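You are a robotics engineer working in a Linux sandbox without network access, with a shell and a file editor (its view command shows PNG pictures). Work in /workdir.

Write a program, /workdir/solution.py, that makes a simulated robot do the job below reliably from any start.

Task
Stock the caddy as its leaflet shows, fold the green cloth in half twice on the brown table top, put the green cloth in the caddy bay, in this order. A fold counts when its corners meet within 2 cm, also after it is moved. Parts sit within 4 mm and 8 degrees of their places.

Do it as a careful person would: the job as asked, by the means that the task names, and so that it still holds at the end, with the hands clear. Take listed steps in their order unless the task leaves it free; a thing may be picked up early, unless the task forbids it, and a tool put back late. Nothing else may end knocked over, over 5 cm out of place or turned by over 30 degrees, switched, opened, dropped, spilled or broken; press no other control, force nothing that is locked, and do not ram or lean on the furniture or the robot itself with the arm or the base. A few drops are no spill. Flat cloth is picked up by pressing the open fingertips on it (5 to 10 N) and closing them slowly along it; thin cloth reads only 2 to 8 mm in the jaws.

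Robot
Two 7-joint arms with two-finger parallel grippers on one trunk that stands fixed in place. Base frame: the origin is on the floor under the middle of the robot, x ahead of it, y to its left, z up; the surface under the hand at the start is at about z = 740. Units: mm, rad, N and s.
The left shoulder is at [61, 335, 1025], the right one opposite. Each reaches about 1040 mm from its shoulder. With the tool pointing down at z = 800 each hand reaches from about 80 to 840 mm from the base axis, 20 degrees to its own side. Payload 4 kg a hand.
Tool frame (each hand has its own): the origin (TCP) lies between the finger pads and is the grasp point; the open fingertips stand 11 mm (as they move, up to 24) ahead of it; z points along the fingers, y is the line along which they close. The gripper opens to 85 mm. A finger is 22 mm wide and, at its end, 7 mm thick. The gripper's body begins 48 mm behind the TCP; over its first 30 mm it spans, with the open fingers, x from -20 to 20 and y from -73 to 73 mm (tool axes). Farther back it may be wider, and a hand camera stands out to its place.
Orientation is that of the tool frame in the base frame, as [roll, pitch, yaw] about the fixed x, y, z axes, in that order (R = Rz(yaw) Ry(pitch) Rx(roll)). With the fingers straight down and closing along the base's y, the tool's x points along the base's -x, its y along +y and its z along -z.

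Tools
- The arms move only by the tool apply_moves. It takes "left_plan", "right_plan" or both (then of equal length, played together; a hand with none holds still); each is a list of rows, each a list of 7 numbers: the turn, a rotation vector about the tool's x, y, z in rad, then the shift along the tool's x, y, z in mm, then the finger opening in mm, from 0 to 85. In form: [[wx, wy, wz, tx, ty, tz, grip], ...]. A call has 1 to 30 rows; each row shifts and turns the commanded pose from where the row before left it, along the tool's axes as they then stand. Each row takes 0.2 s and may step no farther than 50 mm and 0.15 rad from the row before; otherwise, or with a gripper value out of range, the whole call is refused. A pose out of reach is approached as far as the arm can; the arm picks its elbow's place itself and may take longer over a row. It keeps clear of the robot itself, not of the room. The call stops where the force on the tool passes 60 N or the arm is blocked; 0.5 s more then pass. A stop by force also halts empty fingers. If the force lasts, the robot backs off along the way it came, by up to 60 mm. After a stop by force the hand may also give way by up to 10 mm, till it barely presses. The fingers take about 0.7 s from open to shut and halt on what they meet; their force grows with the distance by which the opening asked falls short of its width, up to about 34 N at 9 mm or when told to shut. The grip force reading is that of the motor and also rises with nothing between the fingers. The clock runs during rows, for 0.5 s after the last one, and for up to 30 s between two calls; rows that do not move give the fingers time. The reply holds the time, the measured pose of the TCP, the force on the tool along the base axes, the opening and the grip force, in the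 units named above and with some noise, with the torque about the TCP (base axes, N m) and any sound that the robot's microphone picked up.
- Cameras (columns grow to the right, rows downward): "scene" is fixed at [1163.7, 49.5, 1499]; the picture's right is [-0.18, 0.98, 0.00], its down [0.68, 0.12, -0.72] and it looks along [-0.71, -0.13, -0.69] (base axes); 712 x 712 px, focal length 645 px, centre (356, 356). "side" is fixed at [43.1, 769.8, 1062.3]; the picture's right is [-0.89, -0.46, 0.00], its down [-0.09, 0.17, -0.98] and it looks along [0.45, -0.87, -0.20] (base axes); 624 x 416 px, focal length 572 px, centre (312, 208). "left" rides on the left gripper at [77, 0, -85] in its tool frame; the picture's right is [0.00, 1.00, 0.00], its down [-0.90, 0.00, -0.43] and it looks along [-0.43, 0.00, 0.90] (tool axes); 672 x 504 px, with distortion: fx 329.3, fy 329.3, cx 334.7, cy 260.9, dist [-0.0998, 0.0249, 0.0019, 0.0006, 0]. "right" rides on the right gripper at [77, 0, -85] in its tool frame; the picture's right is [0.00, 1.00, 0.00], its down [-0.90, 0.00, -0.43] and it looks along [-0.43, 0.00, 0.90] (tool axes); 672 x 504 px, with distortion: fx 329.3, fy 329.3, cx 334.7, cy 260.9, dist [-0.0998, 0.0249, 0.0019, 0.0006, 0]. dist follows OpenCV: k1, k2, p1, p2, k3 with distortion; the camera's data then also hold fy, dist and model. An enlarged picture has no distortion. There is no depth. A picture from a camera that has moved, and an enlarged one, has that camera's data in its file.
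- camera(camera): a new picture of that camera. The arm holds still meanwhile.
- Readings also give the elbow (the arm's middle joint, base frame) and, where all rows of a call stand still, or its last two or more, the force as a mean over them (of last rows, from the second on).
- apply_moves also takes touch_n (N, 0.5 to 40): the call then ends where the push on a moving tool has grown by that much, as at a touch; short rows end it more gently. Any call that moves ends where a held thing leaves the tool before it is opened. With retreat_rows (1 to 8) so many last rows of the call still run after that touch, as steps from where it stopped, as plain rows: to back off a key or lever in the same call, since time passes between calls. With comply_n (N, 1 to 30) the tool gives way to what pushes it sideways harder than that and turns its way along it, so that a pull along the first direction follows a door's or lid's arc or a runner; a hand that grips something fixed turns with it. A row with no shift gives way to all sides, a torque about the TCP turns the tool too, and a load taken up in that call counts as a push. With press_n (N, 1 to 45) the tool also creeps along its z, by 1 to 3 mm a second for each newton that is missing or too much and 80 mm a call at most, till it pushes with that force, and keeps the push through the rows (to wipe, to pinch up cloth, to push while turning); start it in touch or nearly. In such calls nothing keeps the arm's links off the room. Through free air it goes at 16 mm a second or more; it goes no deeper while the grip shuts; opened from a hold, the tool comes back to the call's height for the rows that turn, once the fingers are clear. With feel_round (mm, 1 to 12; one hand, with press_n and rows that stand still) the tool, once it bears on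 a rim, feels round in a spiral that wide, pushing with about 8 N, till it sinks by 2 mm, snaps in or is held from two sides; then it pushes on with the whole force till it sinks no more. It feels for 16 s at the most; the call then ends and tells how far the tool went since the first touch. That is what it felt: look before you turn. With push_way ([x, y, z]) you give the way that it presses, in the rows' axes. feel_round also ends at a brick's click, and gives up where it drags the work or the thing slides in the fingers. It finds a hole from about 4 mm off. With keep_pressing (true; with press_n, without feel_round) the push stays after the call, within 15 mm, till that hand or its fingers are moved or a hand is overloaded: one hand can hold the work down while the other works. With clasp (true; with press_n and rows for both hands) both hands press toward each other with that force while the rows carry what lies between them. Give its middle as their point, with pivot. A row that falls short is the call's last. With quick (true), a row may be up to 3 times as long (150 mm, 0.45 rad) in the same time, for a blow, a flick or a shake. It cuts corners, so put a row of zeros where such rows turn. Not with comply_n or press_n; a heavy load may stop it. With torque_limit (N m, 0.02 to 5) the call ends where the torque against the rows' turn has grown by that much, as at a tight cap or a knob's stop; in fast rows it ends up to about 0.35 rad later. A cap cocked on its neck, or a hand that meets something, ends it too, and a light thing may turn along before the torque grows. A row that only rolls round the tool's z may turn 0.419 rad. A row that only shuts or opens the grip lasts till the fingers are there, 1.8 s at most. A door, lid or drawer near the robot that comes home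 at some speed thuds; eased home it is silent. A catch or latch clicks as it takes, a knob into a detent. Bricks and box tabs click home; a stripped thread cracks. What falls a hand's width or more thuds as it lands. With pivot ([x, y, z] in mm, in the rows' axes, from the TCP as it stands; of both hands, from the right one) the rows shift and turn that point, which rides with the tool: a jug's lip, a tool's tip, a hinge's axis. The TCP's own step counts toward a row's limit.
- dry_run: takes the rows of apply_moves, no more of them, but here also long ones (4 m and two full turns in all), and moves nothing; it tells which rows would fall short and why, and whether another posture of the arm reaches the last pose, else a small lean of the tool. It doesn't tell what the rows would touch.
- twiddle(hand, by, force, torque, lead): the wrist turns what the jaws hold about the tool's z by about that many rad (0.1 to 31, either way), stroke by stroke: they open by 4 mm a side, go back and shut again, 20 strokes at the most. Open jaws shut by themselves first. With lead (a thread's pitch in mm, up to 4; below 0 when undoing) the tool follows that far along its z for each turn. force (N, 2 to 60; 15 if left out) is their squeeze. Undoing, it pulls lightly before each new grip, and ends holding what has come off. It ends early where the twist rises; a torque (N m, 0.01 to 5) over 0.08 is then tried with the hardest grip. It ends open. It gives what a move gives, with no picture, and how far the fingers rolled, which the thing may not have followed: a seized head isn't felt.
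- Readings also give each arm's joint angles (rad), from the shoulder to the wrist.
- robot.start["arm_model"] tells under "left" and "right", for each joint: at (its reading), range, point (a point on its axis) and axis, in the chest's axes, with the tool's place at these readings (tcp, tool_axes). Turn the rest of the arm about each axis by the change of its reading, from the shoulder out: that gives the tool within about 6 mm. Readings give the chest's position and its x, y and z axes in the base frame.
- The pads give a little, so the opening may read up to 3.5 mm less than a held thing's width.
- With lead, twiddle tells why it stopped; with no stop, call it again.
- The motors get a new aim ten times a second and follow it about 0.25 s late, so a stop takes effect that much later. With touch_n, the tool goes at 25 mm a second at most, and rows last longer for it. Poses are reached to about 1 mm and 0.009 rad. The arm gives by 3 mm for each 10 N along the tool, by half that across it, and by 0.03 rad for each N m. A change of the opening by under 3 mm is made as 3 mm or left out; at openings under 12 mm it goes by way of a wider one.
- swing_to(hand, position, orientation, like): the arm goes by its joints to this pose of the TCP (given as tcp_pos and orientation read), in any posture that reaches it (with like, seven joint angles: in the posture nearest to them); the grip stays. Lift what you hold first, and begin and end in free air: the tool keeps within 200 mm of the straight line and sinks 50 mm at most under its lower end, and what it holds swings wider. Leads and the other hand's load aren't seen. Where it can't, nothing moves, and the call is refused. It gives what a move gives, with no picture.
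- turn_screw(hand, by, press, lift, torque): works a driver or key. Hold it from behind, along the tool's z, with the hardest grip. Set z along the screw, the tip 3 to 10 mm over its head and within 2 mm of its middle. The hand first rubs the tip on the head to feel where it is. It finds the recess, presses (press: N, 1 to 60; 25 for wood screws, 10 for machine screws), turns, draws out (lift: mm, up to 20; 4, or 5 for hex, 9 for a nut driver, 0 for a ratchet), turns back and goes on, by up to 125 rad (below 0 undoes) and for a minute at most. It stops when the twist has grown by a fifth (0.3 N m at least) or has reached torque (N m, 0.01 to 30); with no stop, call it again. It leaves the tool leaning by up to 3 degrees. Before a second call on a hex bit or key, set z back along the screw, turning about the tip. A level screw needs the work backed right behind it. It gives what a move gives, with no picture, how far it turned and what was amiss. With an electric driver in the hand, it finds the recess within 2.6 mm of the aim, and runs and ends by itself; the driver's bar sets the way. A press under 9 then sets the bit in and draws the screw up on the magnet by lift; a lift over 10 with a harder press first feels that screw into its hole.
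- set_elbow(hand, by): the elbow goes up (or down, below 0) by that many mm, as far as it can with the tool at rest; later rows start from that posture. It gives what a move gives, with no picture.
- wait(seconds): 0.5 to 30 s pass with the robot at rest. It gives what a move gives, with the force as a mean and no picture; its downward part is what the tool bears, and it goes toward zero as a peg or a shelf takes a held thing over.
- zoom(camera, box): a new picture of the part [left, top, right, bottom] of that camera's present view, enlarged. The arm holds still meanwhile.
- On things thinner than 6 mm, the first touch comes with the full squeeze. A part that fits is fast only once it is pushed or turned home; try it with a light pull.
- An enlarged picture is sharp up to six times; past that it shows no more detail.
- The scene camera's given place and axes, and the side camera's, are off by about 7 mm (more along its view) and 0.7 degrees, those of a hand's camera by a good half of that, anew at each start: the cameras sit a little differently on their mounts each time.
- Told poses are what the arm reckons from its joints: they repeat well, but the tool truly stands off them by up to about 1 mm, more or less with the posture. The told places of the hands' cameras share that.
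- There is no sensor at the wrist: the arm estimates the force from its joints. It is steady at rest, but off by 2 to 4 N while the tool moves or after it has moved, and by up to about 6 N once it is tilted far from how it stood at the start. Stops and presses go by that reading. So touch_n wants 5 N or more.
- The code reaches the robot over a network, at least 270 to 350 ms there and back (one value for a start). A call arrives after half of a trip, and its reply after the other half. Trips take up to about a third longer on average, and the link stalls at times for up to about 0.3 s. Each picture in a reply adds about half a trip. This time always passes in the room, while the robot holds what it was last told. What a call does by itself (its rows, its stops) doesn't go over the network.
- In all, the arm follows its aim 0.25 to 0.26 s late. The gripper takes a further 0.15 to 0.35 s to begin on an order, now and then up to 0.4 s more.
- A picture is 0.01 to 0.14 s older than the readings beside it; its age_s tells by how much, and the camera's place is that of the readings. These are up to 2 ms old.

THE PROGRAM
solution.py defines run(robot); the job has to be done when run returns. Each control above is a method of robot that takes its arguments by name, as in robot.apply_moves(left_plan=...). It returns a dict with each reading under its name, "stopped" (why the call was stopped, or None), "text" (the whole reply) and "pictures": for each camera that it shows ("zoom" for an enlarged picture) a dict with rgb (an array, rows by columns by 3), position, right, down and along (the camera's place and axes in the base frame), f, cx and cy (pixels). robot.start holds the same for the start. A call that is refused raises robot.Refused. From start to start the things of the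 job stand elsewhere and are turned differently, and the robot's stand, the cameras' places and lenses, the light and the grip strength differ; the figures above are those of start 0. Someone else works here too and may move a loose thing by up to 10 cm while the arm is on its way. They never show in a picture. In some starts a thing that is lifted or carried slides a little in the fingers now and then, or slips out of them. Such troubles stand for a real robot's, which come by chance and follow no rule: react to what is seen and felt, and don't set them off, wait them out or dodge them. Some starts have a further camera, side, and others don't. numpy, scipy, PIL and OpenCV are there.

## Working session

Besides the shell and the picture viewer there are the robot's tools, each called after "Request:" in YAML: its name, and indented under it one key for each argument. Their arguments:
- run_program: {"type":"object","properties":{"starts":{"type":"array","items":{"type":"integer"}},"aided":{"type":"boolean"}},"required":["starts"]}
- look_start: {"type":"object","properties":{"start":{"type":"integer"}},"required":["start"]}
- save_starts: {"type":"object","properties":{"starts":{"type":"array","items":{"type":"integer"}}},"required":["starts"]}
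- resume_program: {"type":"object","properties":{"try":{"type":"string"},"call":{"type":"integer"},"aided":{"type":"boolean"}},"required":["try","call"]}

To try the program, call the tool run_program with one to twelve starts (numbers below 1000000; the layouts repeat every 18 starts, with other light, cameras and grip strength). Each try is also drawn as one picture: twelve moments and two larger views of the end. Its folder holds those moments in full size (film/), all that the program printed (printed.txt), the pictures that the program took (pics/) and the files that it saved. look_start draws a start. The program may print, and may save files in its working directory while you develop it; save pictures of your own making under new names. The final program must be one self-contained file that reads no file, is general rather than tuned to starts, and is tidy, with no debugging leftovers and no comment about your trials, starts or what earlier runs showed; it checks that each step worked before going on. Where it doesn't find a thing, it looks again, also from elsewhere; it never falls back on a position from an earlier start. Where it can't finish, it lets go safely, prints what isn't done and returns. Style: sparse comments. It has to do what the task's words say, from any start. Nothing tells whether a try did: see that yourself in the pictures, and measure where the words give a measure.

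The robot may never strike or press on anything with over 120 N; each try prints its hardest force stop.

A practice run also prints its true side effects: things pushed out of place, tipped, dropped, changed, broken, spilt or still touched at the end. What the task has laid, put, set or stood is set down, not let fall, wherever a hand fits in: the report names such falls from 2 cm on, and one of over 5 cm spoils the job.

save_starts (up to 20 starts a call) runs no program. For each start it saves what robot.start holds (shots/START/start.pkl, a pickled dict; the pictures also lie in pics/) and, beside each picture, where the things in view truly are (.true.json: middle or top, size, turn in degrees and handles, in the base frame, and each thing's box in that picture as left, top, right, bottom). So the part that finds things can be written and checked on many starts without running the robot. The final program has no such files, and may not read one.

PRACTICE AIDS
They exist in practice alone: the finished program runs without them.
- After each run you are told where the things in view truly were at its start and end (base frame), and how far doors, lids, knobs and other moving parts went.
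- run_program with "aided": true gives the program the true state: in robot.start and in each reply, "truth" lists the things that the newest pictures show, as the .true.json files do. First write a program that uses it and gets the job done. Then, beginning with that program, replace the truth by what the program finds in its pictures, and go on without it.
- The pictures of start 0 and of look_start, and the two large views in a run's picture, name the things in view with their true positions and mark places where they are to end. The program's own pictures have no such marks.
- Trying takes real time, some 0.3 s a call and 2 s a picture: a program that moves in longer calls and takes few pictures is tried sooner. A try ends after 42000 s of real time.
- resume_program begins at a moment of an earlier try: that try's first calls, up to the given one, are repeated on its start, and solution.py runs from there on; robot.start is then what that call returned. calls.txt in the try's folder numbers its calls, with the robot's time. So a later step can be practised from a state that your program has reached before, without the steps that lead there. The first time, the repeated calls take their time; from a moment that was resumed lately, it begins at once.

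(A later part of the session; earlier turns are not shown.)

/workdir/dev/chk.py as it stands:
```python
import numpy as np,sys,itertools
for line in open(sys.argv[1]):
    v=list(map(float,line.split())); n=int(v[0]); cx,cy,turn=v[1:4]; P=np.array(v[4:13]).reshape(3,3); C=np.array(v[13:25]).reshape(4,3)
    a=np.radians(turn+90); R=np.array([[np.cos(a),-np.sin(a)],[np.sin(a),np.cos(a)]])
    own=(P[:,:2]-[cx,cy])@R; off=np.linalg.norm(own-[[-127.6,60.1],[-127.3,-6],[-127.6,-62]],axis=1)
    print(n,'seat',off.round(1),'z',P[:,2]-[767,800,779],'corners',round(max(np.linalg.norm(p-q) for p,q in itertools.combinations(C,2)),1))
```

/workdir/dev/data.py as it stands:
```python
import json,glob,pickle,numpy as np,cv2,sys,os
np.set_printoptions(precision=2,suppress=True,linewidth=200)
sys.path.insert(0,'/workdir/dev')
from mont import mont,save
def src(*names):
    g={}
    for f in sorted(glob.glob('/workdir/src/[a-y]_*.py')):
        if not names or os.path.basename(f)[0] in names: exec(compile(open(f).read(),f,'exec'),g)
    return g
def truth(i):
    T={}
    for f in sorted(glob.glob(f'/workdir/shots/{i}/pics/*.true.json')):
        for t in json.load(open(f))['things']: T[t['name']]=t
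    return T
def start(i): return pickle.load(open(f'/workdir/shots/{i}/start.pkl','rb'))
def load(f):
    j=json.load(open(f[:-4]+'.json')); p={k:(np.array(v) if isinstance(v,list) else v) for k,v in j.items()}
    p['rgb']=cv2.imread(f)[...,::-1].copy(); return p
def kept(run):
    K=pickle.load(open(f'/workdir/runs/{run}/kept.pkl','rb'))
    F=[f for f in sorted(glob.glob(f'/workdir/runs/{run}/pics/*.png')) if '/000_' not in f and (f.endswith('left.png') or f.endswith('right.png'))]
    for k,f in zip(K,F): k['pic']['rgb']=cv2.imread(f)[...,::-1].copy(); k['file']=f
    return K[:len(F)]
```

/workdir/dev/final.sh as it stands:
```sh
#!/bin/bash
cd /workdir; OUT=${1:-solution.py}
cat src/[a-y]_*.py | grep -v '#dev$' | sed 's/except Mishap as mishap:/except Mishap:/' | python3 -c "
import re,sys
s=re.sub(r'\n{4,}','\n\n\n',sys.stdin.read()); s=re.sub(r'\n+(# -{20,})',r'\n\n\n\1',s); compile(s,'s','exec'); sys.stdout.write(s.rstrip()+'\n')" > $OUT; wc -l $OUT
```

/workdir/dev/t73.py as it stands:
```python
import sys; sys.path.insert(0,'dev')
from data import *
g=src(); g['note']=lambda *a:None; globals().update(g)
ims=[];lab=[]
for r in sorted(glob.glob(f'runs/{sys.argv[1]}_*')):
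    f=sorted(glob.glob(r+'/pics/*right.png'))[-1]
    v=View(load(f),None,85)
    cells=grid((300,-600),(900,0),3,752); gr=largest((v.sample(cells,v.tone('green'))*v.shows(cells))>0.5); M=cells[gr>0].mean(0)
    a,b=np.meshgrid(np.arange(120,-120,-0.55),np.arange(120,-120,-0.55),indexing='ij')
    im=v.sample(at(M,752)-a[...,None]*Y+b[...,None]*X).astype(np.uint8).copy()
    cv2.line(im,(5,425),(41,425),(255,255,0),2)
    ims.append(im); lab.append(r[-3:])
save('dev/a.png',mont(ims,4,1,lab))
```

```bash
cd /workdir; dev/final.sh dev/final_055.py; cp dev/final_055.py solution.py; cp -r src dev/src_055; python3 dev/lint.py solution.py; awk 'length>120' solution.py; diff dev/final_054.py solution.py
```

```text
1565 dev/final_055.py
unused def run
840,842c840,844
<     points = [(x * wide, y * side, z) for x in (-1, 0, 1) for y in (-1, 1) for wide, side, z in (
<         (11, half, tip), (11, half + 8, tip), (11, half + 11, tip - 18), (12, half + 16, tip - 35),
<         (16, half + 27, tip - 48), (20, 63 + grip / 8, -52), (20, 63 + grip / 8, -80), (20, 30, -48))]
---
>     finger = [(11, half + 8, tip), (11, half + 11, tip - 18), (12, half + 16, tip - 35), (16, half + 27, tip - 48),
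>               (20, 63 + grip / 8, -52)]
>     side = [*np.linspace(finger[:-1], finger[1:], 4)[1:].reshape(-1, 3), finger[0], (11, half, tip),
>             (20, 63 + grip / 8, -80), (20, 30, -48)]
>     points = [np.multiply(p, (x, y, 1)) for p in side for x in (-1, 0, 1) for y in (-1, 1)]
1217c1219
<         for attempt in range(14):
---
>         for attempt in range(20):
1461c1463
<                         for p, extra in ((held, 26.5), (tip, 1.5))]
---
>                         for p, extra in ((held, 24), (tip, -1))]
```

Request:
run_program:
  starts: [498,499,500,501,502,503,504,505,506,507,508,509]

```text
start 498: the program ran to its end; ended at 296 s after 132 calls; force stops 0; side effects: none; picture: runs/055_start498/film.png
truly, at the start (base frame, mm): blue caddy middle [587.0, -319.0, 773.0], turned -94.0 degrees; filler tub middle [425.0, -130.0, 761.0], turned 13.0 degrees; roller sleeve middle [685.0, -116.0, 778.0], turned 152.0 degrees; stain bottle middle [605.0, -160.0, 773.0], turned -123.0 degrees; green cloth middle [539.0, 150.0, 741.0], its own corners [[426.0, -71.0, 741.0], [722.0, -1.0, 741.0], [646.0, 356.0, 741.0], [350.0, 285.0, 741.0]], 100% lying open; brown table top top [680.0, 225.0, 740.0], turned -90.0 degrees; caddy bay top [622.0, -321.0, 746.0], turned -94.0 degrees; white mailer right inner wall middle [490.0, 387.0, 741.0], turned to 0.0 degrees (shut 90.0, open 0.0); white mailer right wall top middle [490.0, 419.0, 741.0], turned to 0.0 degrees (shut 90.0, open 0.0)
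truly, at the end (base frame, mm): blue caddy middle [587.0, -319.0, 773.0], turned -94.0 degrees; filler tub middle [464.0, -250.0, 767.0], turned -44.0 degrees; roller sleeve middle [458.0, -316.0, 800.0], turned 135.0 degrees; stain bottle middle [455.0, -373.0, 779.0], turned -51.0 degrees; green cloth middle [631.0, -325.0, 751.0], its own corners [[726.0, -258.0, 750.0], [717.0, -260.0, 754.0], [724.0, -258.0, 747.0], [719.0, -257.0, 748.0]], 28% lying open; brown table top top [680.0, 225.0, 740.0], turned -90.0 degrees; caddy bay top [622.0, -321.0, 746.0], turned -94.0 degrees; white mailer right front ear middle [405.0, 460.0, 741.0], turned to -0.0 degrees (shut 90.0, open 0.0); white mailer front wall middle [404.0, 570.0, 741.0], turned to 0.0 degrees (shut 90.0, open 0.0); white mailer right outer wall middle [490.0, 452.0, 741.0], turned to -0.0 degrees (shut 90.0, open 0.0); white mailer right wall top middle [490.0, 419.0, 741.0], turned to 0.0 degrees (shut 90.0, open 0.0); white mailer middle [490.0, 570.0, 741.0], turned -90.0 degrees; white mailer right inner wall middle [490.0, 387.0, 741.0], turned to 0.0 degrees (shut 90.0, open 0.0); white mailer right back ear middle [575.0, 460.0, 741.0], turned to 0.0 degrees (shut 90.0, open 0.0); white mailer back wall middle [576.0, 570.0, 741.0], turned to -0.0 degrees (shut 90.0, open 0.0)
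truly, parts that move: white mailer right inner wall turns from 90 (shut) to 0 (open) degrees: 0 at the start, 0 to 0 on the way, 0 at the end; white mailer right wall top turns from 90 (shut) to 0 (open) degrees: 0 at the start, 0 to 0 on the way, 0 at the end; white mailer right front ear turns from 90 (shut) to 0 (open) degrees: -0 at the start, -0 to -0 on the way, -0 at the end; white mailer front wall turns from 90 (shut) to 0 (open) degrees: 0 at the start, 0 to 0 on the way, 0 at the end; white mailer right outer wall turns from 90 (shut) to 0 (open) degrees: -0 at the start, -0 to -0 on the way, -0 at the end; white mailer right back ear turns from 90 (shut) to 0 (open) degrees: 0 at the start, 0 to 0 on the way, 0 at the end; white mailer back wall turns from 90 (shut) to 0 (open) degrees: -0 at the start, -0 to -0 on the way, -0 at the end; white mailer right lid wing turns from 90 (shut) to 0 (open) degrees: 0 at the start, 0 to 0 on the way, 0 at the end

start 499: the program ran to its end; ended at 303 s after 132 calls; force stops 0; side effects: none; picture: runs/055_start499/film.png
truly, at the start (base frame, mm): blue caddy middle [600.0, -366.0, 773.0], turned -93.0 degrees; filler tub middle [566.0, -213.0, 761.0], turned -97.0 degrees; roller sleeve middle [642.0, -174.0, 778.0], turned 138.0 degrees; stain bottle middle [476.0, -198.0, 773.0], turned 135.0 degrees; green cloth middle [586.0, 109.0, 741.0], its own corners [[454.0, -101.0, 741.0], [756.0, -57.0, 741.0], [711.0, 305.0, 741.0], [409.0, 261.0, 741.0]], 100% lying open; brown table top top [730.0, 175.0, 740.0], turned -90.0 degrees; caddy bay top [635.0, -368.0, 746.0], turned -93.0 degrees; white mailer right inner wall middle [540.0, 337.0, 741.0], turned to 0.0 degrees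 (shut 90.0, open 0.0)
truly, at the end (base frame, mm): blue caddy middle [600.0, -366.0, 773.0], turned -93.0 degrees; filler tub middle [476.0, -299.0, 767.0], turned 140.0 degrees; roller sleeve middle [473.0, -366.0, 800.0], turned 119.0 degrees; stain bottle middle [470.0, -422.0, 779.0], turned -154.0 degrees; green cloth middle [647.0, -376.0, 753.0], its own corners [[736.0, -298.0, 749.0], [726.0, -302.0, 752.0], [730.0, -300.0, 747.0], [725.0, -300.0, 749.0]], 26% lying open; brown table top top [730.0, 175.0, 740.0], turned -90.0 degrees; caddy bay top [635.0, -368.0, 746.0], turned -93.0 degrees; white mailer front wall middle [454.0, 520.0, 741.0], turned to 0.0 degrees (shut 90.0, open 0.0); white mailer right front ear middle [455.0, 410.0, 741.0], turned to -0.0 degrees (shut 90.0, open 0.0); white mailer left front ear middle [455.0, 630.0, 741.0], turned to -0.0 degrees (shut 90.0, open 0.0); white mailer right outer wall middle [540.0, 402.0, 741.0], turned to -0.0 degrees (shut 90.0, open 0.0); white mailer right wall top middle [540.0, 369.0, 741.0], turned to 0.0 degrees (shut 90.0, open 0.0); white mailer right inner wall middle [540.0, 337.0, 741.0], turned to 0.0 degrees (shut 90.0, open 0.0); white mailer left outer wall middle [540.0, 638.0, 741.0], turned to -0.0 degrees (shut 90.0, open 0.0); white mailer right back ear middle [625.0, 410.0, 741.0], turned to 0.0 degrees (shut 90.0, open 0.0); white mailer left inner wall middle [540.0, 703.0, 741.0], turned to 0.0 degrees (shut 90.0, open 0.0)
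truly, parts that move: white mailer right inner wall turns from 90 (shut) to 0 (open) degrees: 0 at the start, 0 to 0 on the way, 0 at the end; white mailer front wall turns from 90 (shut) to 0 (open) degrees: 0 at the start, 0 to 0 on the way, 0 at the end; white mailer right front ear turns from 90 (shut) to 0 (open) degrees: -0 at the start, -0 to -0 on the way, -0 at the end; white mailer left front ear turns from 90 (shut) to 0 (open) degrees: -0 at the start, -0 to -0 on the way, -0 at the end; white mailer right outer wall turns from 90 (shut) to 0 (open) degrees: -0 at the start, -0 to -0 on the way, -0 at the end; white mailer right wall top turns from 90 (shut) to 0 (open) degrees: 0 at the start, 0 to 0 on the way, 0 at the end; white mailer left outer wall turns from 90 (shut) to 0 (open) degrees: -0 at the start, -0 to -0 on the way, -0 at the end; white mailer back wall turns from 90 (shut) to 0 (open) degrees: -0 at the start, -0 to -0 on the way, -0 at the end

start 500: the program ran to its end; ended at 298 s after 132 calls; force stops 0; side effects: none; picture: runs/055_start500/film.png
truly, at the start (base frame, mm): blue caddy middle [668.0, -265.0, 773.0], turned -90.0 degrees; filler tub middle [498.0, -110.0, 761.0], turned -163.0 degrees; roller sleeve middle [829.0, -106.0, 778.0], turned -6.0 degrees; stain bottle middle [622.0, -122.0, 773.0], turned 12.0 degrees; green cloth middle [609.0, 202.0, 741.0], its own corners [[465.0, 0.0, 741.0], [769.0, 27.0, 741.0], [745.0, 391.0, 741.0], [441.0, 364.0, 741.0]], 100% lying open; brown table top top [780.0, 275.0, 740.0], turned -90.0 degrees; caddy bay top [703.0, -266.0, 746.0], turned -90.0 degrees
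truly, at the end (base frame, mm): blue caddy middle [668.0, -266.0, 773.0], turned -90.0 degrees; filler tub middle [541.0, -205.0, 767.0], turned 114.0 degrees; roller sleeve middle [540.0, -273.0, 800.0], turned -21.0 degrees; stain bottle middle [540.0, -329.0, 779.0], turned 28.0 degrees; green cloth middle [714.0, -272.0, 754.0], its own corners [[801.0, -196.0, 750.0], [794.0, -200.0, 752.0], [792.0, -193.0, 747.0], [793.0, -197.0, 748.0]], 26% lying open; brown table top top [780.0, 275.0, 740.0], turned -90.0 degrees; caddy bay top [703.0, -266.0, 746.0], turned -90.0 degrees; white mailer right front ear middle [505.0, 510.0, 741.0], turned to -0.0 degrees (shut 90.0, open 0.0); white mailer front wall middle [504.0, 620.0, 741.0], turned to 0.0 degrees (shut 90.0, open 0.0); white mailer right wall top middle [590.0, 469.0, 741.0], turned to 0.0 degrees (shut 90.0, open 0.0); white mailer right outer wall middle [590.0, 502.0, 741.0], turned to -0.0 degrees (shut 90.0, open 0.0); white mailer right inner wall middle [590.0, 437.0, 741.0], turned to 0.0 degrees (shut 90.0, open 0.0); white mailer middle [590.0, 620.0, 741.0], turned -90.0 degrees; white mailer left front ear middle [505.0, 730.0, 741.0], turned to -0.0 degrees (shut 90.0, open 0.0); white mailer right back ear middle [674.0, 510.0, 741.0], turned to 0.0 degrees (shut 90.0, open 0.0); white mailer back wall middle [676.0, 620.0, 741.0], turned to -0.0 degrees (shut 90.0, open 0.0)
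truly, parts that move: white mailer right front ear turns from 90 (shut) to 0 (open) degrees: -0 at the start, -0 to -0 on the way, -0 at the end; white mailer front wall turns from 90 (shut) to 0 (open) degrees: 0 at the start, 0 to 0 on the way, 0 at the end; white mailer right wall top turns from 90 (shut) to 0 (open) degrees: 0 at the start, 0 to 0 on the way, 0 at the end; white mailer right outer wall turns from 90 (shut) to 0 (open) degrees: -0 at the start, -0 to -0 on the way, -0 at the end; white mailer right inner wall turns from 90 (shut) to 0 (open) degrees: 0 at the start, 0 to 0 on the way, 0 at the end; white mailer left front ear turns from 90 (shut) to 0 (open) degrees: -0 at the start, -0 to -0 on the way, -0 at the end; white mailer right back ear turns from 90 (shut) to 0 (open) degrees: 0 at the start, 0 to 0 on the way, 0 at the end; white mailer back wall turns from 90 (shut) to 0 (open) degrees: -0 at the start, -0 to -0 on the way, -0 at the end

start 501: the program ran to its end; ended at 333 s after 134 calls; force stops 0; side effects: none; picture: runs/055_start501/film.png
truly, at the start (base frame, mm): blue caddy middle [571.0, -253.0, 773.0], turned 90.0 degrees; filler tub middle [468.0, -81.0, 761.0], turned -104.0 degrees; roller sleeve middle [541.0, -69.0, 778.0], turned 39.0 degrees; stain bottle middle [703.0, -9.0, 774.0], turned -43.0 degrees; green cloth middle [593.0, 180.0, 741.0], its own corners [[430.0, -8.0, 741.0], [734.0, -10.0, 741.0], [745.0, 354.0, 741.0], [442.0, 357.0, 741.0]], 100% lying open; brown table top top [680.0, 275.0, 740.0], turned -90.0 degrees; caddy bay top [536.0, -253.0, 746.0], turned 90.0 degrees; white mailer right inner wall middle [490.0, 437.0, 741.0], turned to 0.0 degrees (shut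 90.0, open 0.0); white mailer right wall top middle [490.0, 469.0, 741.0], turned to 0.0 degrees (shut 90.0, open 0.0); white mailer right outer wall middle [490.0, 502.0, 741.0], turned to -0.0 degrees (shut 90.0, open 0.0); white mailer right back ear middle [574.0, 510.0, 741.0], turned to 0.0 degrees (shut 90.0, open 0.0); white mailer right front ear middle [405.0, 510.0, 741.0], turned to -0.0 degrees (shut 90.0, open 0.0); white mailer right lid wing middle [661.0, 522.0, 741.0], turned to 0.0 degrees (shut 90.0, open 0.0)
truly, at the end (base frame, mm): blue caddy middle [568.0, -255.0, 773.0], turned 90.0 degrees; filler tub middle [695.0, -316.0, 767.0], turned 1.0 degrees; roller sleeve middle [695.0, -250.0, 800.0], turned 166.0 degrees; stain bottle middle [696.0, -194.0, 779.0], turned 146.0 degrees; green cloth middle [541.0, -263.0, 754.0], its own corners [[627.0, -182.0, 750.0], [619.0, -188.0, 752.0], [621.0, -186.0, 747.0], [618.0, -187.0, 748.0]], 26% lying open; brown table top top [680.0, 275.0, 740.0], turned -90.0 degrees; caddy bay top [533.0, -255.0, 746.0], turned 90.0 degrees; white mailer right front ear middle [405.0, 510.0, 741.0], turned to -0.0 degrees (shut 90.0, open 0.0); white mailer right wall top middle [490.0, 469.0, 741.0], turned to 0.0 degrees (shut 90.0, open 0.0); white mailer right outer wall middle [490.0, 502.0, 741.0], turned to -0.0 degrees (shut 90.0, open 0.0); white mailer right inner wall middle [490.0, 437.0, 741.0], turned to 0.0 degrees (shut 90.0, open 0.0); white mailer right back ear middle [574.0, 510.0, 741.0], turned to 0.0 degrees (shut 90.0, open 0.0); white mailer back wall middle [576.0, 620.0, 741.0], turned to -0.0 degrees (shut 90.0, open 0.0); white mailer right lid wing middle [661.0, 522.0, 741.0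], turned to 0.0 degrees (shut 90.0, open 0.0); white mailer lid middle [660.0, 620.0, 741.0], turned to -0.0 degrees (shut 90.0, open 0.0)
truly, parts that move: white mailer right inner wall turns from 90 (shut) to 0 (open) degrees: 0 at the start, 0 to 0 on the way, 0 at the end; white mailer right wall top turns from 90 (shut) to 0 (open) degrees: 0 at the start, 0 to 0 on the way, 0 at the end; white mailer right outer wall turns from 90 (shut) to 0 (open) degrees: -0 at the start, -0 to -0 on the way, -0 at the end; white mailer right back ear turns from 90 (shut) to 0 (open) degrees: 0 at the start, 0 to 0 on the way, 0 at the end; white mailer right front ear turns from 90 (shut) to 0 (open) degrees: -0 at the start, -0 to -0 on the way, -0 at the end; white mailer right lid wing turns from 90 (shut) to 0 (open) degrees: 0 at the start, 0 to 0 on the way, 0 at the end; white mailer front wall turns from 90 (shut) to 0 (open) degrees: 0 at the start, 0 to 0 on the way, 0 at the end; white mailer back wall turns from 90 (shut) to 0 (open) degrees: -0 at the start, -0 to -0 on the way, -0 at the end

start 502: the program ran to its end; ended at 310 s after 133 calls; force stops 0; side effects: none; picture: runs/055_start502/film.png
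truly, at the start (base frame, mm): blue caddy middle [568.0, -298.0, 773.0], turned -94.0 degrees; filler tub middle [510.0, -130.0, 761.0], turned 78.0 degrees; roller sleeve middle [750.0, -70.0, 778.0], turned -169.0 degrees; stain bottle middle [730.0, -134.0, 773.0], turned -177.0 degrees; green cloth middle [586.0, 166.0, 741.0], its own corners [[452.0, -43.0, 741.0], [754.0, -1.0, 741.0], [712.0, 361.0, 741.0], [411.0, 318.0, 741.0]], 100% lying open; brown table top top [730.0, 225.0, 740.0], turned -90.0 degrees; caddy bay top [603.0, -301.0, 746.0], turned -94.0 degrees; white mailer right inner wall middle [540.0, 387.0, 741.0], turned to 0.0 degrees (shut 90.0, open 0.0); white mailer right wall top middle [540.0, 419.0, 741.0], turned to 0.0 degrees (shut 90.0, open 0.0)
truly, at the end (base frame, mm): blue caddy middle [568.0, -298.0, 773.0], turned -94.0 degrees; filler tub middle [444.0, -230.0, 767.0], turned 0.0 degrees; roller sleeve middle [440.0, -297.0, 800.0], turned 24.0 degrees; stain bottle middle [437.0, -353.0, 779.0], turned 104.0 degrees; green cloth middle [612.0, -306.0, 752.0], its own corners [[703.0, -231.0, 750.0], [693.0, -235.0, 752.0], [698.0, -230.0, 747.0], [694.0, -232.0, 749.0]], 27% lying open; brown table top top [730.0, 225.0, 740.0], turned -90.0 degrees; caddy bay top [603.0, -301.0, 746.0], turned -94.0 degrees; white mailer right front ear middle [455.0, 460.0, 741.0], turned to -0.0 degrees (shut 90.0, open 0.0); white mailer front wall middle [454.0, 570.0, 741.0], turned to 0.0 degrees (shut 90.0, open 0.0); white mailer right outer wall middle [540.0, 452.0, 741.0], turned to -0.0 degrees (shut 90.0, open 0.0); white mailer right wall top middle [540.0, 419.0, 741.0], turned to 0.0 degrees (shut 90.0, open 0.0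); white mailer middle [540.0, 570.0, 741.0], turned -90.0 degrees; white mailer right inner wall middle [540.0, 387.0, 741.0], turned to 0.0 degrees (shut 90.0, open 0.0); white mailer left front ear middle [455.0, 680.0, 741.0], turned to -0.0 degrees (shut 90.0, open 0.0); white mailer right back ear middle [624.0, 460.0, 741.0], turned to 0.0 degrees (shut 90.0, open 0.0); white mailer back wall middle [626.0, 570.0, 741.0], turned to -0.0 degrees (shut 90.0, open 0.0)
truly, parts that move: white mailer right inner wall turns from 90 (shut) to 0 (open) degrees: 0 at the start, 0 to 0 on the way, 0 at the end; white mailer right wall top turns from 90 (shut) to 0 (open) degrees: 0 at the start, 0 to 0 on the way, 0 at the end; white mailer right front ear turns from 90 (shut) to 0 (open) degrees: -0 at the start, -0 to -0 on the way, -0 at the end; white mailer front wall turns from 90 (shut) to 0 (open) degrees: 0 at the start, 0 to 0 on the way, 0 at the end; white mailer right outer wall turns from 90 (shut) to 0 (open) degrees: -0 at the start, -0 to -0 on the way, -0 at the end; white mailer left front ear turns from 90 (shut) to 0 (open) degrees: -0 at the start, -0 to -0 on the way, -0 at the end; white mailer right back ear turns from 90 (shut) to 0 (open) degrees: 0 at the start, 0 to 0 on the way, 0 at the end; white mailer back wall turns from 90 (shut) to 0 (open) degrees: -0 at the start, -0 to -0 on the way, -0 at the end

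start 503: the program ran to its end; ended at 336 s after 148 calls; force stops 0; side effects: none; picture: runs/055_start503/film.png
truly, at the start (base frame, mm): blue caddy middle [545.0, -368.0, 773.0], turned -89.0 degrees; filler tub middle [631.0, -198.0, 761.0], turned 122.0 degrees; roller sleeve middle [479.0, -163.0, 778.0], turned -133.0 degrees; stain bottle middle [405.0, -229.0, 773.0], turned -40.0 degrees; green cloth middle [557.0, 68.0, 741.0], its own corners [[380.0, -107.0, 741.0], [684.0, -132.0, 741.0], [722.0, 231.0, 741.0], [418.0, 255.0, 741.0]], 100% lying open; brown table top top [680.0, 175.0, 740.0], turned -90.0 degrees; caddy bay top [580.0, -367.0, 746.0], turned -89.0 degrees; leaflet middle [858.0, -118.0, 873.0], turned -96.0 degrees; white mailer right inner wall middle [490.0, 337.0, 741.0], turned to 0.0 degrees (shut 90.0, open 0.0)
truly, at the end (base frame, mm): blue caddy middle [545.0, -368.0, 773.0], turned -89.0 degrees; filler tub middle [417.0, -310.0, 767.0], turned -38.0 degrees; roller sleeve middle [417.0, -376.0, 800.0], turned -162.0 degrees; stain bottle middle [418.0, -432.0, 779.0], turned -39.0 degrees; green cloth middle [587.0, -371.0, 754.0], its own corners [[676.0, -291.0, 748.0], [668.0, -298.0, 752.0], [667.0, -294.0, 747.0], [664.0, -295.0, 748.0]], 27% lying open; brown table top top [680.0, 175.0, 740.0], turned -90.0 degrees; caddy bay top [580.0, -368.0, 746.0], turned -89.0 degrees; white mailer front wall middle [404.0, 520.0, 741.0], turned to 0.0 degrees (shut 90.0, open 0.0); white mailer right front ear middle [405.0, 410.0, 741.0], turned to -0.0 degrees (shut 90.0, open 0.0); white mailer middle [490.0, 520.0, 741.0], turned -90.0 degrees; white mailer right outer wall middle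 [490.0, 402.0, 741.0], turned to -0.0 degrees (shut 90.0, open 0.0); white mailer left front ear middle [405.0, 630.0, 741.0], turned to -0.0 degrees (shut 90.0, open 0.0); white mailer right wall top middle [490.0, 369.0, 741.0], turned to 0.0 degrees (shut 90.0, open 0.0); white mailer right inner wall middle [490.0, 337.0, 741.0], turned to 0.0 degrees (shut 90.0, open 0.0); white mailer left outer wall middle [490.0, 638.0, 741.0], turned to -0.0 degrees (shut 90.0, open 0.0); white mailer back wall middle [576.0, 520.0, 741.0], turned to -0.0 degrees (shut 90.0, open 0.0)
truly, parts that move: white mailer right inner wall turns from 90 (shut) to 0 (open) degrees: 0 at the start, 0 to 0 on the way, 0 at the end; white mailer front wall turns from 90 (shut) to 0 (open) degrees: 0 at the start, 0 to 0 on the way, 0 at the end; white mailer right front ear turns from 90 (shut) to 0 (open) degrees: -0 at the start, -0 to -0 on the way, -0 at the end; white mailer right outer wall turns from 90 (shut) to 0 (open) degrees: -0 at the start, -0 to -0 on the way, -0 at the end; white mailer left front ear turns from 90 (shut) to 0 (open) degrees: -0 at the start, -0 to -0 on the way, -0 at the end; white mailer right wall top turns from 90 (shut) to 0 (open) degrees: 0 at the start, 0 to 0 on the way, 0 at the end; white mailer left outer wall turns from 90 (shut) to 0 (open) degrees: -0 at the start, -0 to -0 on the way, -0 at the end; white mailer back wall turns from 90 (shut) to 0 (open) degrees: -0 at the start, -0 to -0 on the way, -0 at the end

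start 504: the program ran to its end; ended at 313 s after 134 calls; force stops 0; side effects: none; picture: runs/055_start504/film.png
truly, at the start (base frame, mm): blue caddy middle [570.0, -308.0, 773.0], turned -90.0 degrees; filler tub middle [717.0, -26.0, 761.0], turned 116.0 degrees; roller sleeve middle [703.0, -115.0, 778.0], turned -26.0 degrees; stain bottle middle [401.0, -156.0, 773.0], turned 150.0 degrees; green cloth middle [547.0, 122.0, 741.0], its own corners [[386.0, -67.0, 741.0], [691.0, -67.0, 741.0], [699.0, 298.0, 741.0], [394.0, 298.0, 741.0]], 100% lying open; brown table top top [680.0, 225.0, 740.0], turned -90.0 degrees; caddy bay top [605.0, -308.0, 746.0], turned -90.0 degrees; white mailer right inner wall middle [490.0, 387.0, 741.0], turned to 0.0 degrees (shut 90.0, open 0.0); white mailer right wall top middle [490.0, 419.0, 741.0], turned to 0.0 degrees (shut 90.0, open 0.0); white mailer right outer wall middle [490.0, 452.0, 741.0], turned to -0.0 degrees (shut 90.0, open 0.0); white mailer right back ear middle [574.0, 460.0, 741.0], turned to 0.0 degrees (shut 90.0, open 0.0); white mailer right front ear middle [405.0, 460.0, 741.0], turned to -0.0 degrees (shut 90.0, open 0.0); white mailer right lid wing middle [661.0, 472.0, 741.0], turned to 0.0 degrees (shut 90.0, open 0.0)
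truly, at the end (base frame, mm): blue caddy middle [570.0, -308.0, 773.0], turned -90.0 degrees; filler tub middle [443.0, -250.0, 767.0], turned -78.0 degrees; roller sleeve middle [443.0, -315.0, 800.0], turned -100.0 degrees; stain bottle middle [444.0, -371.0, 779.0], turned -151.0 degrees; green cloth middle [614.0, -312.0, 751.0], its own corners [[703.0, -233.0, 749.0], [692.0, -238.0, 753.0], [697.0, -234.0, 747.0], [692.0, -233.0, 748.0]], 28% lying open; brown table top top [680.0, 225.0, 740.0], turned -90.0 degrees; caddy bay top [605.0, -308.0, 746.0], turned -90.0 degrees; white mailer right front ear middle [405.0, 460.0, 741.0], turned to -0.0 degrees (shut 90.0, open 0.0); white mailer front wall middle [404.0, 570.0, 741.0], turned to 0.0 degrees (shut 90.0, open 0.0); white mailer right outer wall middle [490.0, 452.0, 741.0], turned to -0.0 degrees (shut 90.0, open 0.0); white mailer right wall top middle [490.0, 419.0, 741.0], turned to 0.0 degrees (shut 90.0, open 0.0); white mailer middle [490.0, 570.0, 741.0], turned -90.0 degrees; white mailer right inner wall middle [490.0, 387.0, 741.0], turned to 0.0 degrees (shut 90.0, open 0.0); white mailer left front ear middle [405.0, 680.0, 741.0], turned to -0.0 degrees (shut 90.0, open 0.0); white mailer left outer wall middle [490.0, 688.0, 741.0], turned to -0.0 degrees (shut 90.0, open 0.0); white mailer left wall top middle [490.0, 721.0, 741.0], turned to 0.0 degrees (shut 90.0, open 0.0)
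truly, parts that move: white mailer right inner wall turns from 90 (shut) to 0 (open) degrees: 0 at the start, 0 to 0 on the way, 0 at the end; white mailer right wall top turns from 90 (shut) to 0 (open) degrees: 0 at the start, 0 to 0 on the way, 0 at the end; white mailer right outer wall turns from 90 (shut) to 0 (open) degrees: -0 at the start, -0 to -0 on the way, -0 at the end; white mailer right back ear turns from 90 (shut) to 0 (open) degrees: 0 at the start, 0 to 0 on the way, 0 at the end; white mailer right front ear turns from 90 (shut) to 0 (open) degrees: -0 at the start, -0 to -0 on the way, -0 at the end; white mailer right lid wing turns from 90 (shut) to 0 (open) degrees: 0 at the start, 0 to 0 on the way, 0 at the end; white mailer front wall turns from 90 (shut) to 0 (open) degrees: 0 at the start, 0 to 0 on the way, 0 at the end; white mailer left front ear turns from 90 (shut) to 0 (open) degrees: -0 at the start, -0 to -0 on the way, -0 at the end

start 505: the program ran to its end; ended at 335 s after 144 calls; force stops 0; side effects: none; picture: runs/055_start505/film.png
truly, at the start (base frame, mm): blue caddy middle [617.0, -214.0, 773.0], turned -86.0 degrees; filler tub middle [536.0, -36.0, 761.0], turned -29.0 degrees; roller sleeve middle [692.0, -16.0, 778.0], turned 94.0 degrees; stain bottle middle [608.0, -17.0, 773.0], turned 150.0 degrees; green cloth middle [673.0, 227.0, 742.0], its own corners [[555.0, 15.0, 741.0], [810.0, 69.0, 741.0], [796.0, 417.0, 742.0], [495.0, 374.0, 741.0]], 99% lying open; brown table top top [780.0, 325.0, 740.0], turned -90.0 degrees; caddy bay top [652.0, -211.0, 746.0], turned -86.0 degrees; white mailer right inner wall middle [590.0, 487.0, 741.0], turned to 0.0 degrees (shut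 90.0, open 0.0)
truly, at the end (base frame, mm): blue caddy middle [617.0, -214.0, 773.0], turned -86.0 degrees; filler tub middle [486.0, -164.0, 767.0], turned -78.0 degrees; roller sleeve middle [491.0, -228.0, 800.0], turned 69.0 degrees; stain bottle middle [495.0, -284.0, 779.0], turned -147.0 degrees; green cloth middle [659.0, -214.0, 755.0], its own corners [[741.0, -134.0, 751.0], [731.0, -139.0, 752.0], [735.0, -135.0, 747.0], [734.0, -135.0, 749.0]], 24% lying open; brown table top top [780.0, 325.0, 740.0], turned -90.0 degrees; caddy bay top [652.0, -211.0, 746.0], turned -86.0 degrees; white mailer right front ear middle [505.0, 560.0, 741.0], turned to -0.0 degrees (shut 90.0, open 0.0); white mailer right inner wall middle [590.0, 487.0, 741.0], turned to 0.0 degrees (shut 90.0, open 0.0); white mailer right wall top middle [590.0, 519.0, 741.0], turned to 0.0 degrees (shut 90.0, open 0.0); white mailer right outer wall middle [590.0, 552.0, 741.0], turned to -0.0 degrees (shut 90.0, open 0.0); white mailer front wall middle [504.0, 670.0, 741.0], turned to 0.0 degrees (shut 90.0, open 0.0); white mailer middle [590.0, 670.0, 741.0], turned -90.0 degrees; white mailer right back ear middle [675.0, 560.0, 741.0], turned to 0.0 degrees (shut 90.0, open 0.0)
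truly, parts that move: white mailer right inner wall turns from 90 (shut) to 0 (open) degrees: 0 at the start, 0 to 0 on the way, 0 at the end; white mailer right front ear turns from 90 (shut) to 0 (open) degrees: -0 at the start, -0 to -0 on the way, -0 at the end; white mailer right wall top turns from 90 (shut) to 0 (open) degrees: 0 at the start, 0 to 0 on the way, 0 at the end; white mailer right outer wall turns from 90 (shut) to 0 (open) degrees: -0 at the start, -0 to -0 on the way, -0 at the end; white mailer front wall turns from 90 (shut) to 0 (open) degrees: 0 at the start, 0 to 0 on the way, 0 at the end; white mailer right back ear turns from 90 (shut) to 0 (open) degrees: 0 at the start, 0 to 0 on the way, 0 at the end; white mailer back wall turns from 90 (shut) to 0 (open) degrees: -0 at the start, -0 to -0 on the way, -0 at the end; white mailer right lid wing turns from 90 (shut) to 0 (open) degrees: 0 at the start, 0 to 0 on the way, 0 at the end

start 506: the program ran to its end; ended at 310 s after 135 calls; force stops 0; side effects: none; picture: runs/055_start506/film.png
truly, at the start (base frame, mm): blue caddy middle [559.0, -338.0, 773.0], turned 87.0 degrees; filler tub middle [486.0, -115.0, 761.0], turned -24.0 degrees; roller sleeve middle [725.0, -141.0, 778.0], turned 81.0 degrees; stain bottle middle [561.0, -146.0, 773.0], turned -150.0 degrees; green cloth middle [531.0, 128.0, 741.0], its own corners [[332.0, -22.0, 741.0], [630.0, -87.0, 741.0], [716.0, 267.0, 741.0], [418.0, 332.0, 741.0]], 100% lying open; brown table top top [680.0, 225.0, 740.0], turned -90.0 degrees; caddy bay top [524.0, -336.0, 746.0], turned 87.0 degrees; leaflet middle [874.0, -209.0, 873.0], turned -86.0 degrees
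truly, at the end (base frame, mm): blue caddy middle [559.0, -338.0, 773.0], turned 87.0 degrees; filler tub middle [683.0, -406.0, 767.0], turned 93.0 degrees; roller sleeve middle [686.0, -339.0, 800.0], turned 137.0 degrees; stain bottle middle [689.0, -284.0, 779.0], turned 96.0 degrees; green cloth middle [533.0, -343.0, 755.0], its own corners [[625.0, -268.0, 747.0], [615.0, -272.0, 752.0], [617.0, -268.0, 747.0], [609.0, -269.0, 749.0]], 26% lying open; brown table top top [680.0, 225.0, 740.0], turned -90.0 degrees; caddy bay top [524.0, -336.0, 746.0], turned 87.0 degrees; white mailer right front ear middle [405.0, 460.0, 741.0], turned to -0.0 degrees (shut 90.0, open 0.0); white mailer front wall middle [404.0, 570.0, 741.0], turned to 0.0 degrees (shut 90.0, open 0.0); white mailer right outer wall middle [490.0, 452.0, 741.0], turned to -0.0 degrees (shut 90.0, open 0.0); white mailer right wall top middle [490.0, 419.0, 741.0], turned to 0.0 degrees (shut 90.0, open 0.0); white mailer middle [490.0, 570.0, 741.0], turned -90.0 degrees; white mailer right inner wall middle [490.0, 387.0, 741.0], turned to 0.0 degrees (shut 90.0, open 0.0); white mailer right back ear middle [574.0, 460.0, 741.0], turned to 0.0 degrees (shut 90.0, open 0.0); white mailer back wall middle [576.0, 570.0, 741.0], turned to -0.0 degrees (shut 90.0, open 0.0); white mailer right lid wing middle [661.0, 472.0, 741.0], turned to 0.0 degrees (shut 90.0, open 0.0)
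truly, parts that move: white mailer right front ear turns from 90 (shut) to 0 (open) degrees: -0 at the start, -0 to -0 on the way, -0 at the end; white mailer front wall turns from 90 (shut) to 0 (open) degrees: 0 at the start, 0 to 0 on the way, 0 at the end; white mailer right outer wall turns from 90 (shut) to 0 (open) degrees: -0 at the start, -0 to -0 on the way, -0 at the end; white mailer right wall top turns from 90 (shut) to 0 (open) degrees: 0 at the start, 0 to 0 on the way, 0 at the end; white mailer right inner wall turns from 90 (shut) to 0 (open) degrees: 0 at the start, 0 to 0 on the way, 0 at the end; white mailer right back ear turns from 90 (shut) to 0 (open) degrees: 0 at the start, 0 to 0 on the way, 0 at the end; white mailer back wall turns from 90 (shut) to 0 (open) degrees: -0 at the start, -0 to -0 on the way, -0 at the end; white mailer right lid wing turns from 90 (shut) to 0 (open) degrees: 0 at the start, 0 to 0 on the way, 0 at the end

start 507: the program ran to its end; ended at 305 s after 132 calls; force stops 0; side effects: none; picture: runs/055_start507/film.png
truly, at the start (base frame, mm): blue caddy middle [586.0, -272.0, 773.0], turned 98.0 degrees; filler tub middle [480.0, -79.0, 761.0], turned -69.0 degrees; roller sleeve middle [788.0, -63.0, 778.0], turned -115.0 degrees; stain bottle middle [580.0, -102.0, 773.0], turned 115.0 degrees; green cloth middle [553.0, 152.0, 741.0], its own corners [[400.0, -44.0, 741.0], [705.0, -30.0, 741.0], [697.0, 334.0, 741.0], [393.0, 321.0, 741.0]], 100% lying open; brown table top top [730.0, 275.0, 740.0], turned -90.0 degrees; caddy bay top [551.0, -276.0, 746.0], turned 98.0 degrees
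truly, at the end (base frame, mm): blue caddy middle [586.0, -272.0, 773.0], turned 98.0 degrees; filler tub middle [720.0, -314.0, 767.0], turned 43.0 degrees; roller sleeve middle [711.0, -249.0, 800.0], turned 164.0 degrees; stain bottle middle [704.0, -193.0, 779.0], turned 3.0 degrees; green cloth middle [561.0, -281.0, 753.0], its own corners [[636.0, -191.0, 747.0], [629.0, -195.0, 751.0], [628.0, -191.0, 747.0], [622.0, -192.0, 749.0]], 26% lying open; brown table top top [730.0, 275.0, 740.0], turned -90.0 degrees; caddy bay top [551.0, -276.0, 746.0], turned 98.0 degrees; white mailer right front ear middle [455.0, 510.0, 741.0], turned to -0.0 degrees (shut 90.0, open 0.0); white mailer front wall middle [454.0, 620.0, 741.0], turned to 0.0 degrees (shut 90.0, open 0.0); white mailer right wall top middle [540.0, 469.0, 741.0], turned to 0.0 degrees (shut 90.0, open 0.0); white mailer right outer wall middle [540.0, 502.0, 741.0], turned to -0.0 degrees (shut 90.0, open 0.0); white mailer right inner wall middle [540.0, 437.0, 741.0], turned to 0.0 degrees (shut 90.0, open 0.0); white mailer middle [540.0, 620.0, 741.0], turned -90.0 degrees; white mailer right back ear middle [624.0, 510.0, 741.0], turned to 0.0 degrees (shut 90.0, open 0.0); white mailer left front ear middle [455.0, 730.0, 741.0], turned to -0.0 degrees (shut 90.0, open 0.0); white mailer back wall middle [626.0, 620.0, 741.0], turned to -0.0 degrees (shut 90.0, open 0.0)
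truly, parts that move: white mailer right front ear turns from 90 (shut) to 0 (open) degrees: -0 at the start, -0 to -0 on the way, -0 at the end; white mailer front wall turns from 90 (shut) to 0 (open) degrees: 0 at the start, 0 to 0 on the way, 0 at the end; white mailer right wall top turns from 90 (shut) to 0 (open) degrees: 0 at the start, 0 to 0 on the way, 0 at the end; white mailer right outer wall turns from 90 (shut) to 0 (open) degrees: -0 at the start, -0 to -0 on the way, -0 at the end; white mailer right inner wall turns from 90 (shut) to 0 (open) degrees: 0 at the start, 0 to 0 on the way, 0 at the end; white mailer right back ear turns from 90 (shut) to 0 (open) degrees: 0 at the start, 0 to 0 on the way, 0 at the end; white mailer left front ear turns from 90 (shut) to 0 (open) degrees: -0 at the start, -0 to -0 on the way, -0 at the end; white mailer back wall turns from 90 (shut) to 0 (open) degrees: -0 at the start, -0 to -0 on the way, -0 at the end

start 508: the program ran to its end; ended at 308 s after 135 calls; force stops 0; side effects: none; picture: runs/055_start508/film.png
truly, at the start (base frame, mm): blue caddy middle [513.0, -364.0, 773.0], turned -91.0 degrees; filler tub middle [706.0, -125.0, 761.0], turned 80.0 degrees; roller sleeve middle [653.0, -205.0, 778.0], turned -27.0 degrees; stain bottle middle [496.0, -170.0, 773.0], turned 81.0 degrees; green cloth middle [586.0, 98.0, 741.0], its own corners [[415.0, -83.0, 741.0], [719.0, -98.0, 741.0], [746.0, 266.0, 741.0], [441.0, 281.0, 741.0]], 100% lying open; brown table top top [680.0, 175.0, 740.0], turned -90.0 degrees; caddy bay top [548.0, -364.0, 746.0], turned -91.0 degrees
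truly, at the end (base frame, mm): blue caddy middle [513.0, -364.0, 773.0], turned -91.0 degrees; filler tub middle [386.0, -301.0, 767.0], turned -115.0 degrees; roller sleeve middle [385.0, -367.0, 800.0], turned -162.0 degrees; stain bottle middle [384.0, -424.0, 779.0], turned 153.0 degrees; green cloth middle [562.0, -369.0, 755.0], its own corners [[643.0, -287.0, 750.0], [635.0, -293.0, 752.0], [641.0, -290.0, 747.0], [638.0, -292.0, 749.0]], 26% lying open; brown table top top [680.0, 175.0, 740.0], turned -90.0 degrees; caddy bay top [548.0, -364.0, 746.0], turned -91.0 degrees; white mailer front wall middle [404.0, 520.0, 741.0], turned to 0.0 degrees (shut 90.0, open 0.0); white mailer right front ear middle [405.0, 410.0, 741.0], turned to -0.0 degrees (shut 90.0, open 0.0); white mailer middle [490.0, 520.0, 741.0], turned -90.0 degrees; white mailer right outer wall middle [490.0, 402.0, 741.0], turned to -0.0 degrees (shut 90.0, open 0.0); white mailer right wall top middle [490.0, 369.0, 741.0], turned to 0.0 degrees (shut 90.0, open 0.0); white mailer right inner wall middle [490.0, 337.0, 741.0], turned to 0.0 degrees (shut 90.0, open 0.0); white mailer left outer wall middle [490.0, 638.0, 741.0], turned to -0.0 degrees (shut 90.0, open 0.0); white mailer back wall middle [576.0, 520.0, 741.0], turned to -0.0 degrees (shut 90.0, open 0.0); white mailer right back ear middle [575.0, 410.0, 741.0], turned to 0.0 degrees (shut 90.0, open 0.0)
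truly, parts that move: white mailer front wall turns from 90 (shut) to 0 (open) degrees: 0 at the start, 0 to 0 on the way, 0 at the end; white mailer right front ear turns from 90 (shut) to 0 (open) degrees: -0 at the start, -0 to -0 on the way, -0 at the end; white mailer right outer wall turns from 90 (shut) to 0 (open) degrees: -0 at the start, -0 to -0 on the way, -0 at the end; white mailer right wall top turns from 90 (shut) to 0 (open) degrees: 0 at the start, 0 to 0 on the way, 0 at the end; white mailer right inner wall turns from 90 (shut) to 0 (open) degrees: 0 at the start, 0 to 0 on the way, 0 at the end; white mailer left outer wall turns from 90 (shut) to 0 (open) degrees: -0 at the start, -0 to -0 on the way, -0 at the end; white mailer back wall turns from 90 (shut) to 0 (open) degrees: -0 at the start, -0 to -0 on the way, -0 at the end; white mailer right back ear turns from 90 (shut) to 0 (open) degrees: 0 at the start, 0 to 0 on the way, 0 at the end

start 509: the program ran to its end; ended at 361 s after 164 calls; force stops 0; side effects: none; picture: runs/055_start509/film.png
truly, at the start (base frame, mm): blue caddy middle [610.0, -221.0, 773.0], turned -94.0 degrees; filler tub middle [632.0, -48.0, 761.0], turned -83.0 degrees; roller sleeve middle [514.0, -35.0, 778.0], turned -174.0 degrees; stain bottle middle [711.0, -20.0, 773.0], turned -94.0 degrees; green cloth middle [573.0, 241.0, 741.0], its own corners [[412.0, 51.0, 741.0], [717.0, 53.0, 741.0], [723.0, 418.0, 741.0], [418.0, 415.0, 741.0]], 100% lying open; brown table top top [730.0, 325.0, 740.0], turned -90.0 degrees; caddy bay top [645.0, -223.0, 746.0], turned -94.0 degrees; leaflet middle [905.0, 70.0, 873.0], turned -91.0 degrees; white mailer right inner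 wall middle [540.0, 487.0, 741.0], turned to 0.0 degrees (shut 90.0, open 0.0)
truly, at the end (base frame, mm): blue caddy middle [610.0, -221.0, 773.0], turned -94.0 degrees; filler tub middle [486.0, -153.0, 767.0], turned -24.0 degrees; roller sleeve middle [482.0, -219.0, 800.0], turned 175.0 degrees; stain bottle middle [478.0, -276.0, 779.0], turned 26.0 degrees; green cloth middle [656.0, -233.0, 754.0], its own corners [[747.0, -160.0, 747.0], [739.0, -162.0, 753.0], [738.0, -159.0, 747.0], [736.0, -161.0, 749.0]], 26% lying open; brown table top top [730.0, 325.0, 740.0], turned -90.0 degrees; caddy bay top [645.0, -223.0, 746.0], turned -94.0 degrees; white mailer right front ear middle [455.0, 560.0, 741.0], turned to -0.0 degrees (shut 90.0, open 0.0); white mailer right inner wall middle [540.0, 487.0, 741.0], turned to 0.0 degrees (shut 90.0, open 0.0); white mailer right wall top middle [540.0, 519.0, 741.0], turned to 0.0 degrees (shut 90.0, open 0.0); white mailer right outer wall middle [540.0, 552.0, 741.0], turned to -0.0 degrees (shut 90.0, open 0.0); white mailer front wall middle [454.0, 670.0, 741.0], turned to 0.0 degrees (shut 90.0, open 0.0); white mailer middle [540.0, 670.0, 741.0], turned -90.0 degrees; white mailer right back ear middle [625.0, 560.0, 741.0], turned to 0.0 degrees (shut 90.0, open 0.0); white mailer back wall middle [626.0, 670.0, 741.0], turned to -0.0 degrees (shut 90.0, open 0.0); white mailer right lid wing middle [711.0, 571.0, 741.0], turned to 0.0 degrees (shut 90.0, open 0.0)
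truly, parts that move: white mailer right inner wall turns from 90 (shut) to 0 (open) degrees: 0 at the start, 0 to 0 on the way, 0 at the end; white mailer right front ear turns from 90 (shut) to 0 (open) degrees: -0 at the start, -0 to -0 on the way, -0 at the end; white mailer right wall top turns from 90 (shut) to 0 (open) degrees: 0 at the start, 0 to 0 on the way, 0 at the end; white mailer right outer wall turns from 90 (shut) to 0 (open) degrees: -0 at the start, -0 to -0 on the way, -0 at the end; white mailer right back ear turns from 90 (shut) to 0 (open) degrees: 0 at the start, 0 to 0 on the way, 0 at the end; white mailer back wall turns from 90 (shut) to 0 (open) degrees: -0 at the start, -0 to -0 on the way, -0 at the end; white mailer right lid wing turns from 90 (shut) to 0 (open) degrees: 0 at the start, 0 to 0 on the way, 0 at the end; white mailer left outer wall turns from 90 (shut) to 0 (open) degrees: -0 at the start, -0 to -0 on the way, -0 at the end
```

```bash
cd /workdir; cmp solution.py dev/final_055.py && echo same; cat > dev/r055.txt <<'E'
498 587 -319 -94 464 -250 767 458 -316 800 455 -373 779 726 -258 750 717 -260 754 724 -258 747 719 -257 748
499 600 -366 -93 476 -299 767 473 -366 800 470 -422 779 736 -298 749 726 -302 752 730 -300 747 725 -300 749
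500 668 -266 -90 541 -205 767 540 -273 800 540 -329 779 801 -196 750 794 -200 752 792 -193 747 793 -197 748
501 568 -255 90 695 -316 767 695 -250 800 696 -194 779 627 -182 750 619 -188 752 621 -186 747 618 -187 748
502 568 -298 -94 444 -230 767 440 -297 800 437 -353 779 703 -231 750 693 -235 752 698 -230 747 694 -232 749
503 545 -368 -89 417 -310 767 417 -376 800 418 -432 779 676 -291 748 668 -298 752 667 -294 747 664 -295 748
504 570 -308 -90 443 -250 767 443 -315 800 444 -371 779 703 -233 749 692 -238 753 697 -234 747 692 -233 748
505 617 -214 -86 486 -164 767 491 -228 800 495 -284 779 741 -134 751 731 -139 752 735 -135 747 734 -135 749
506 559 -338 87 683 -406 767 686 -339 800 689 -284 779 625 -268 747 615 -272 752 617 -268 747 609 -269 749
507 586 -272 98 720 -314 767 711 -249 800 704 -193 779 636 -191 747 629 -195 751 628 -191 747 622 -192 749
508 513 -364 -91 386 -301 767 385 -367 800 384 -424 779 643 -287 750 635 -293 752 641 -290 747 638 -292 749
509 610 -221 -94 486 -153 767 482 -219 800 478 -276 779 747 -160 747 739 -162 753 738 -159 747 736 -161 749
E
python3 dev/chk.py dev/r055.txt; cat runs/055_*/printed.txt; python3 dev/t73.py 055
```

```text
same
498 seat [0.2 1.6 1.1] z [0. 0. 0.] corners 10.1
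499 seat [0.4 0.8 1. ] z [0. 0. 0.] corners 11.2
500 seat [1.1 1.2 1.1] z [0. 0. 0.] corners 9.9
501 seat [1.1 1.  1.1] z [0. 0. 0.] corners 10.5
502 seat [1.2 2.  2.1] z [0. 0. 0.] corners 11.0
503 seat [0.6 0.9 0.5] z [0. 0. 0.] corners 12.6
504 seat [2.2 1.  1.9] z [0. 0. 0.] corners 12.7
505 seat [1.2 1.  1.2] z [0. 0. 0.] corners 11.2
506 seat [1.3 0.5 1.4] z [0. 0. 0.] corners 16.2
507 seat [0.8 0.7 0.3] z [0. 0. 0.] corners 14.2
508 seat [0.8 1.  0.4] z [0. 0. 0.] corners 10.2
509 seat [1.2 1.1 2.1] z [0. 0. 0.] corners 11.2
```

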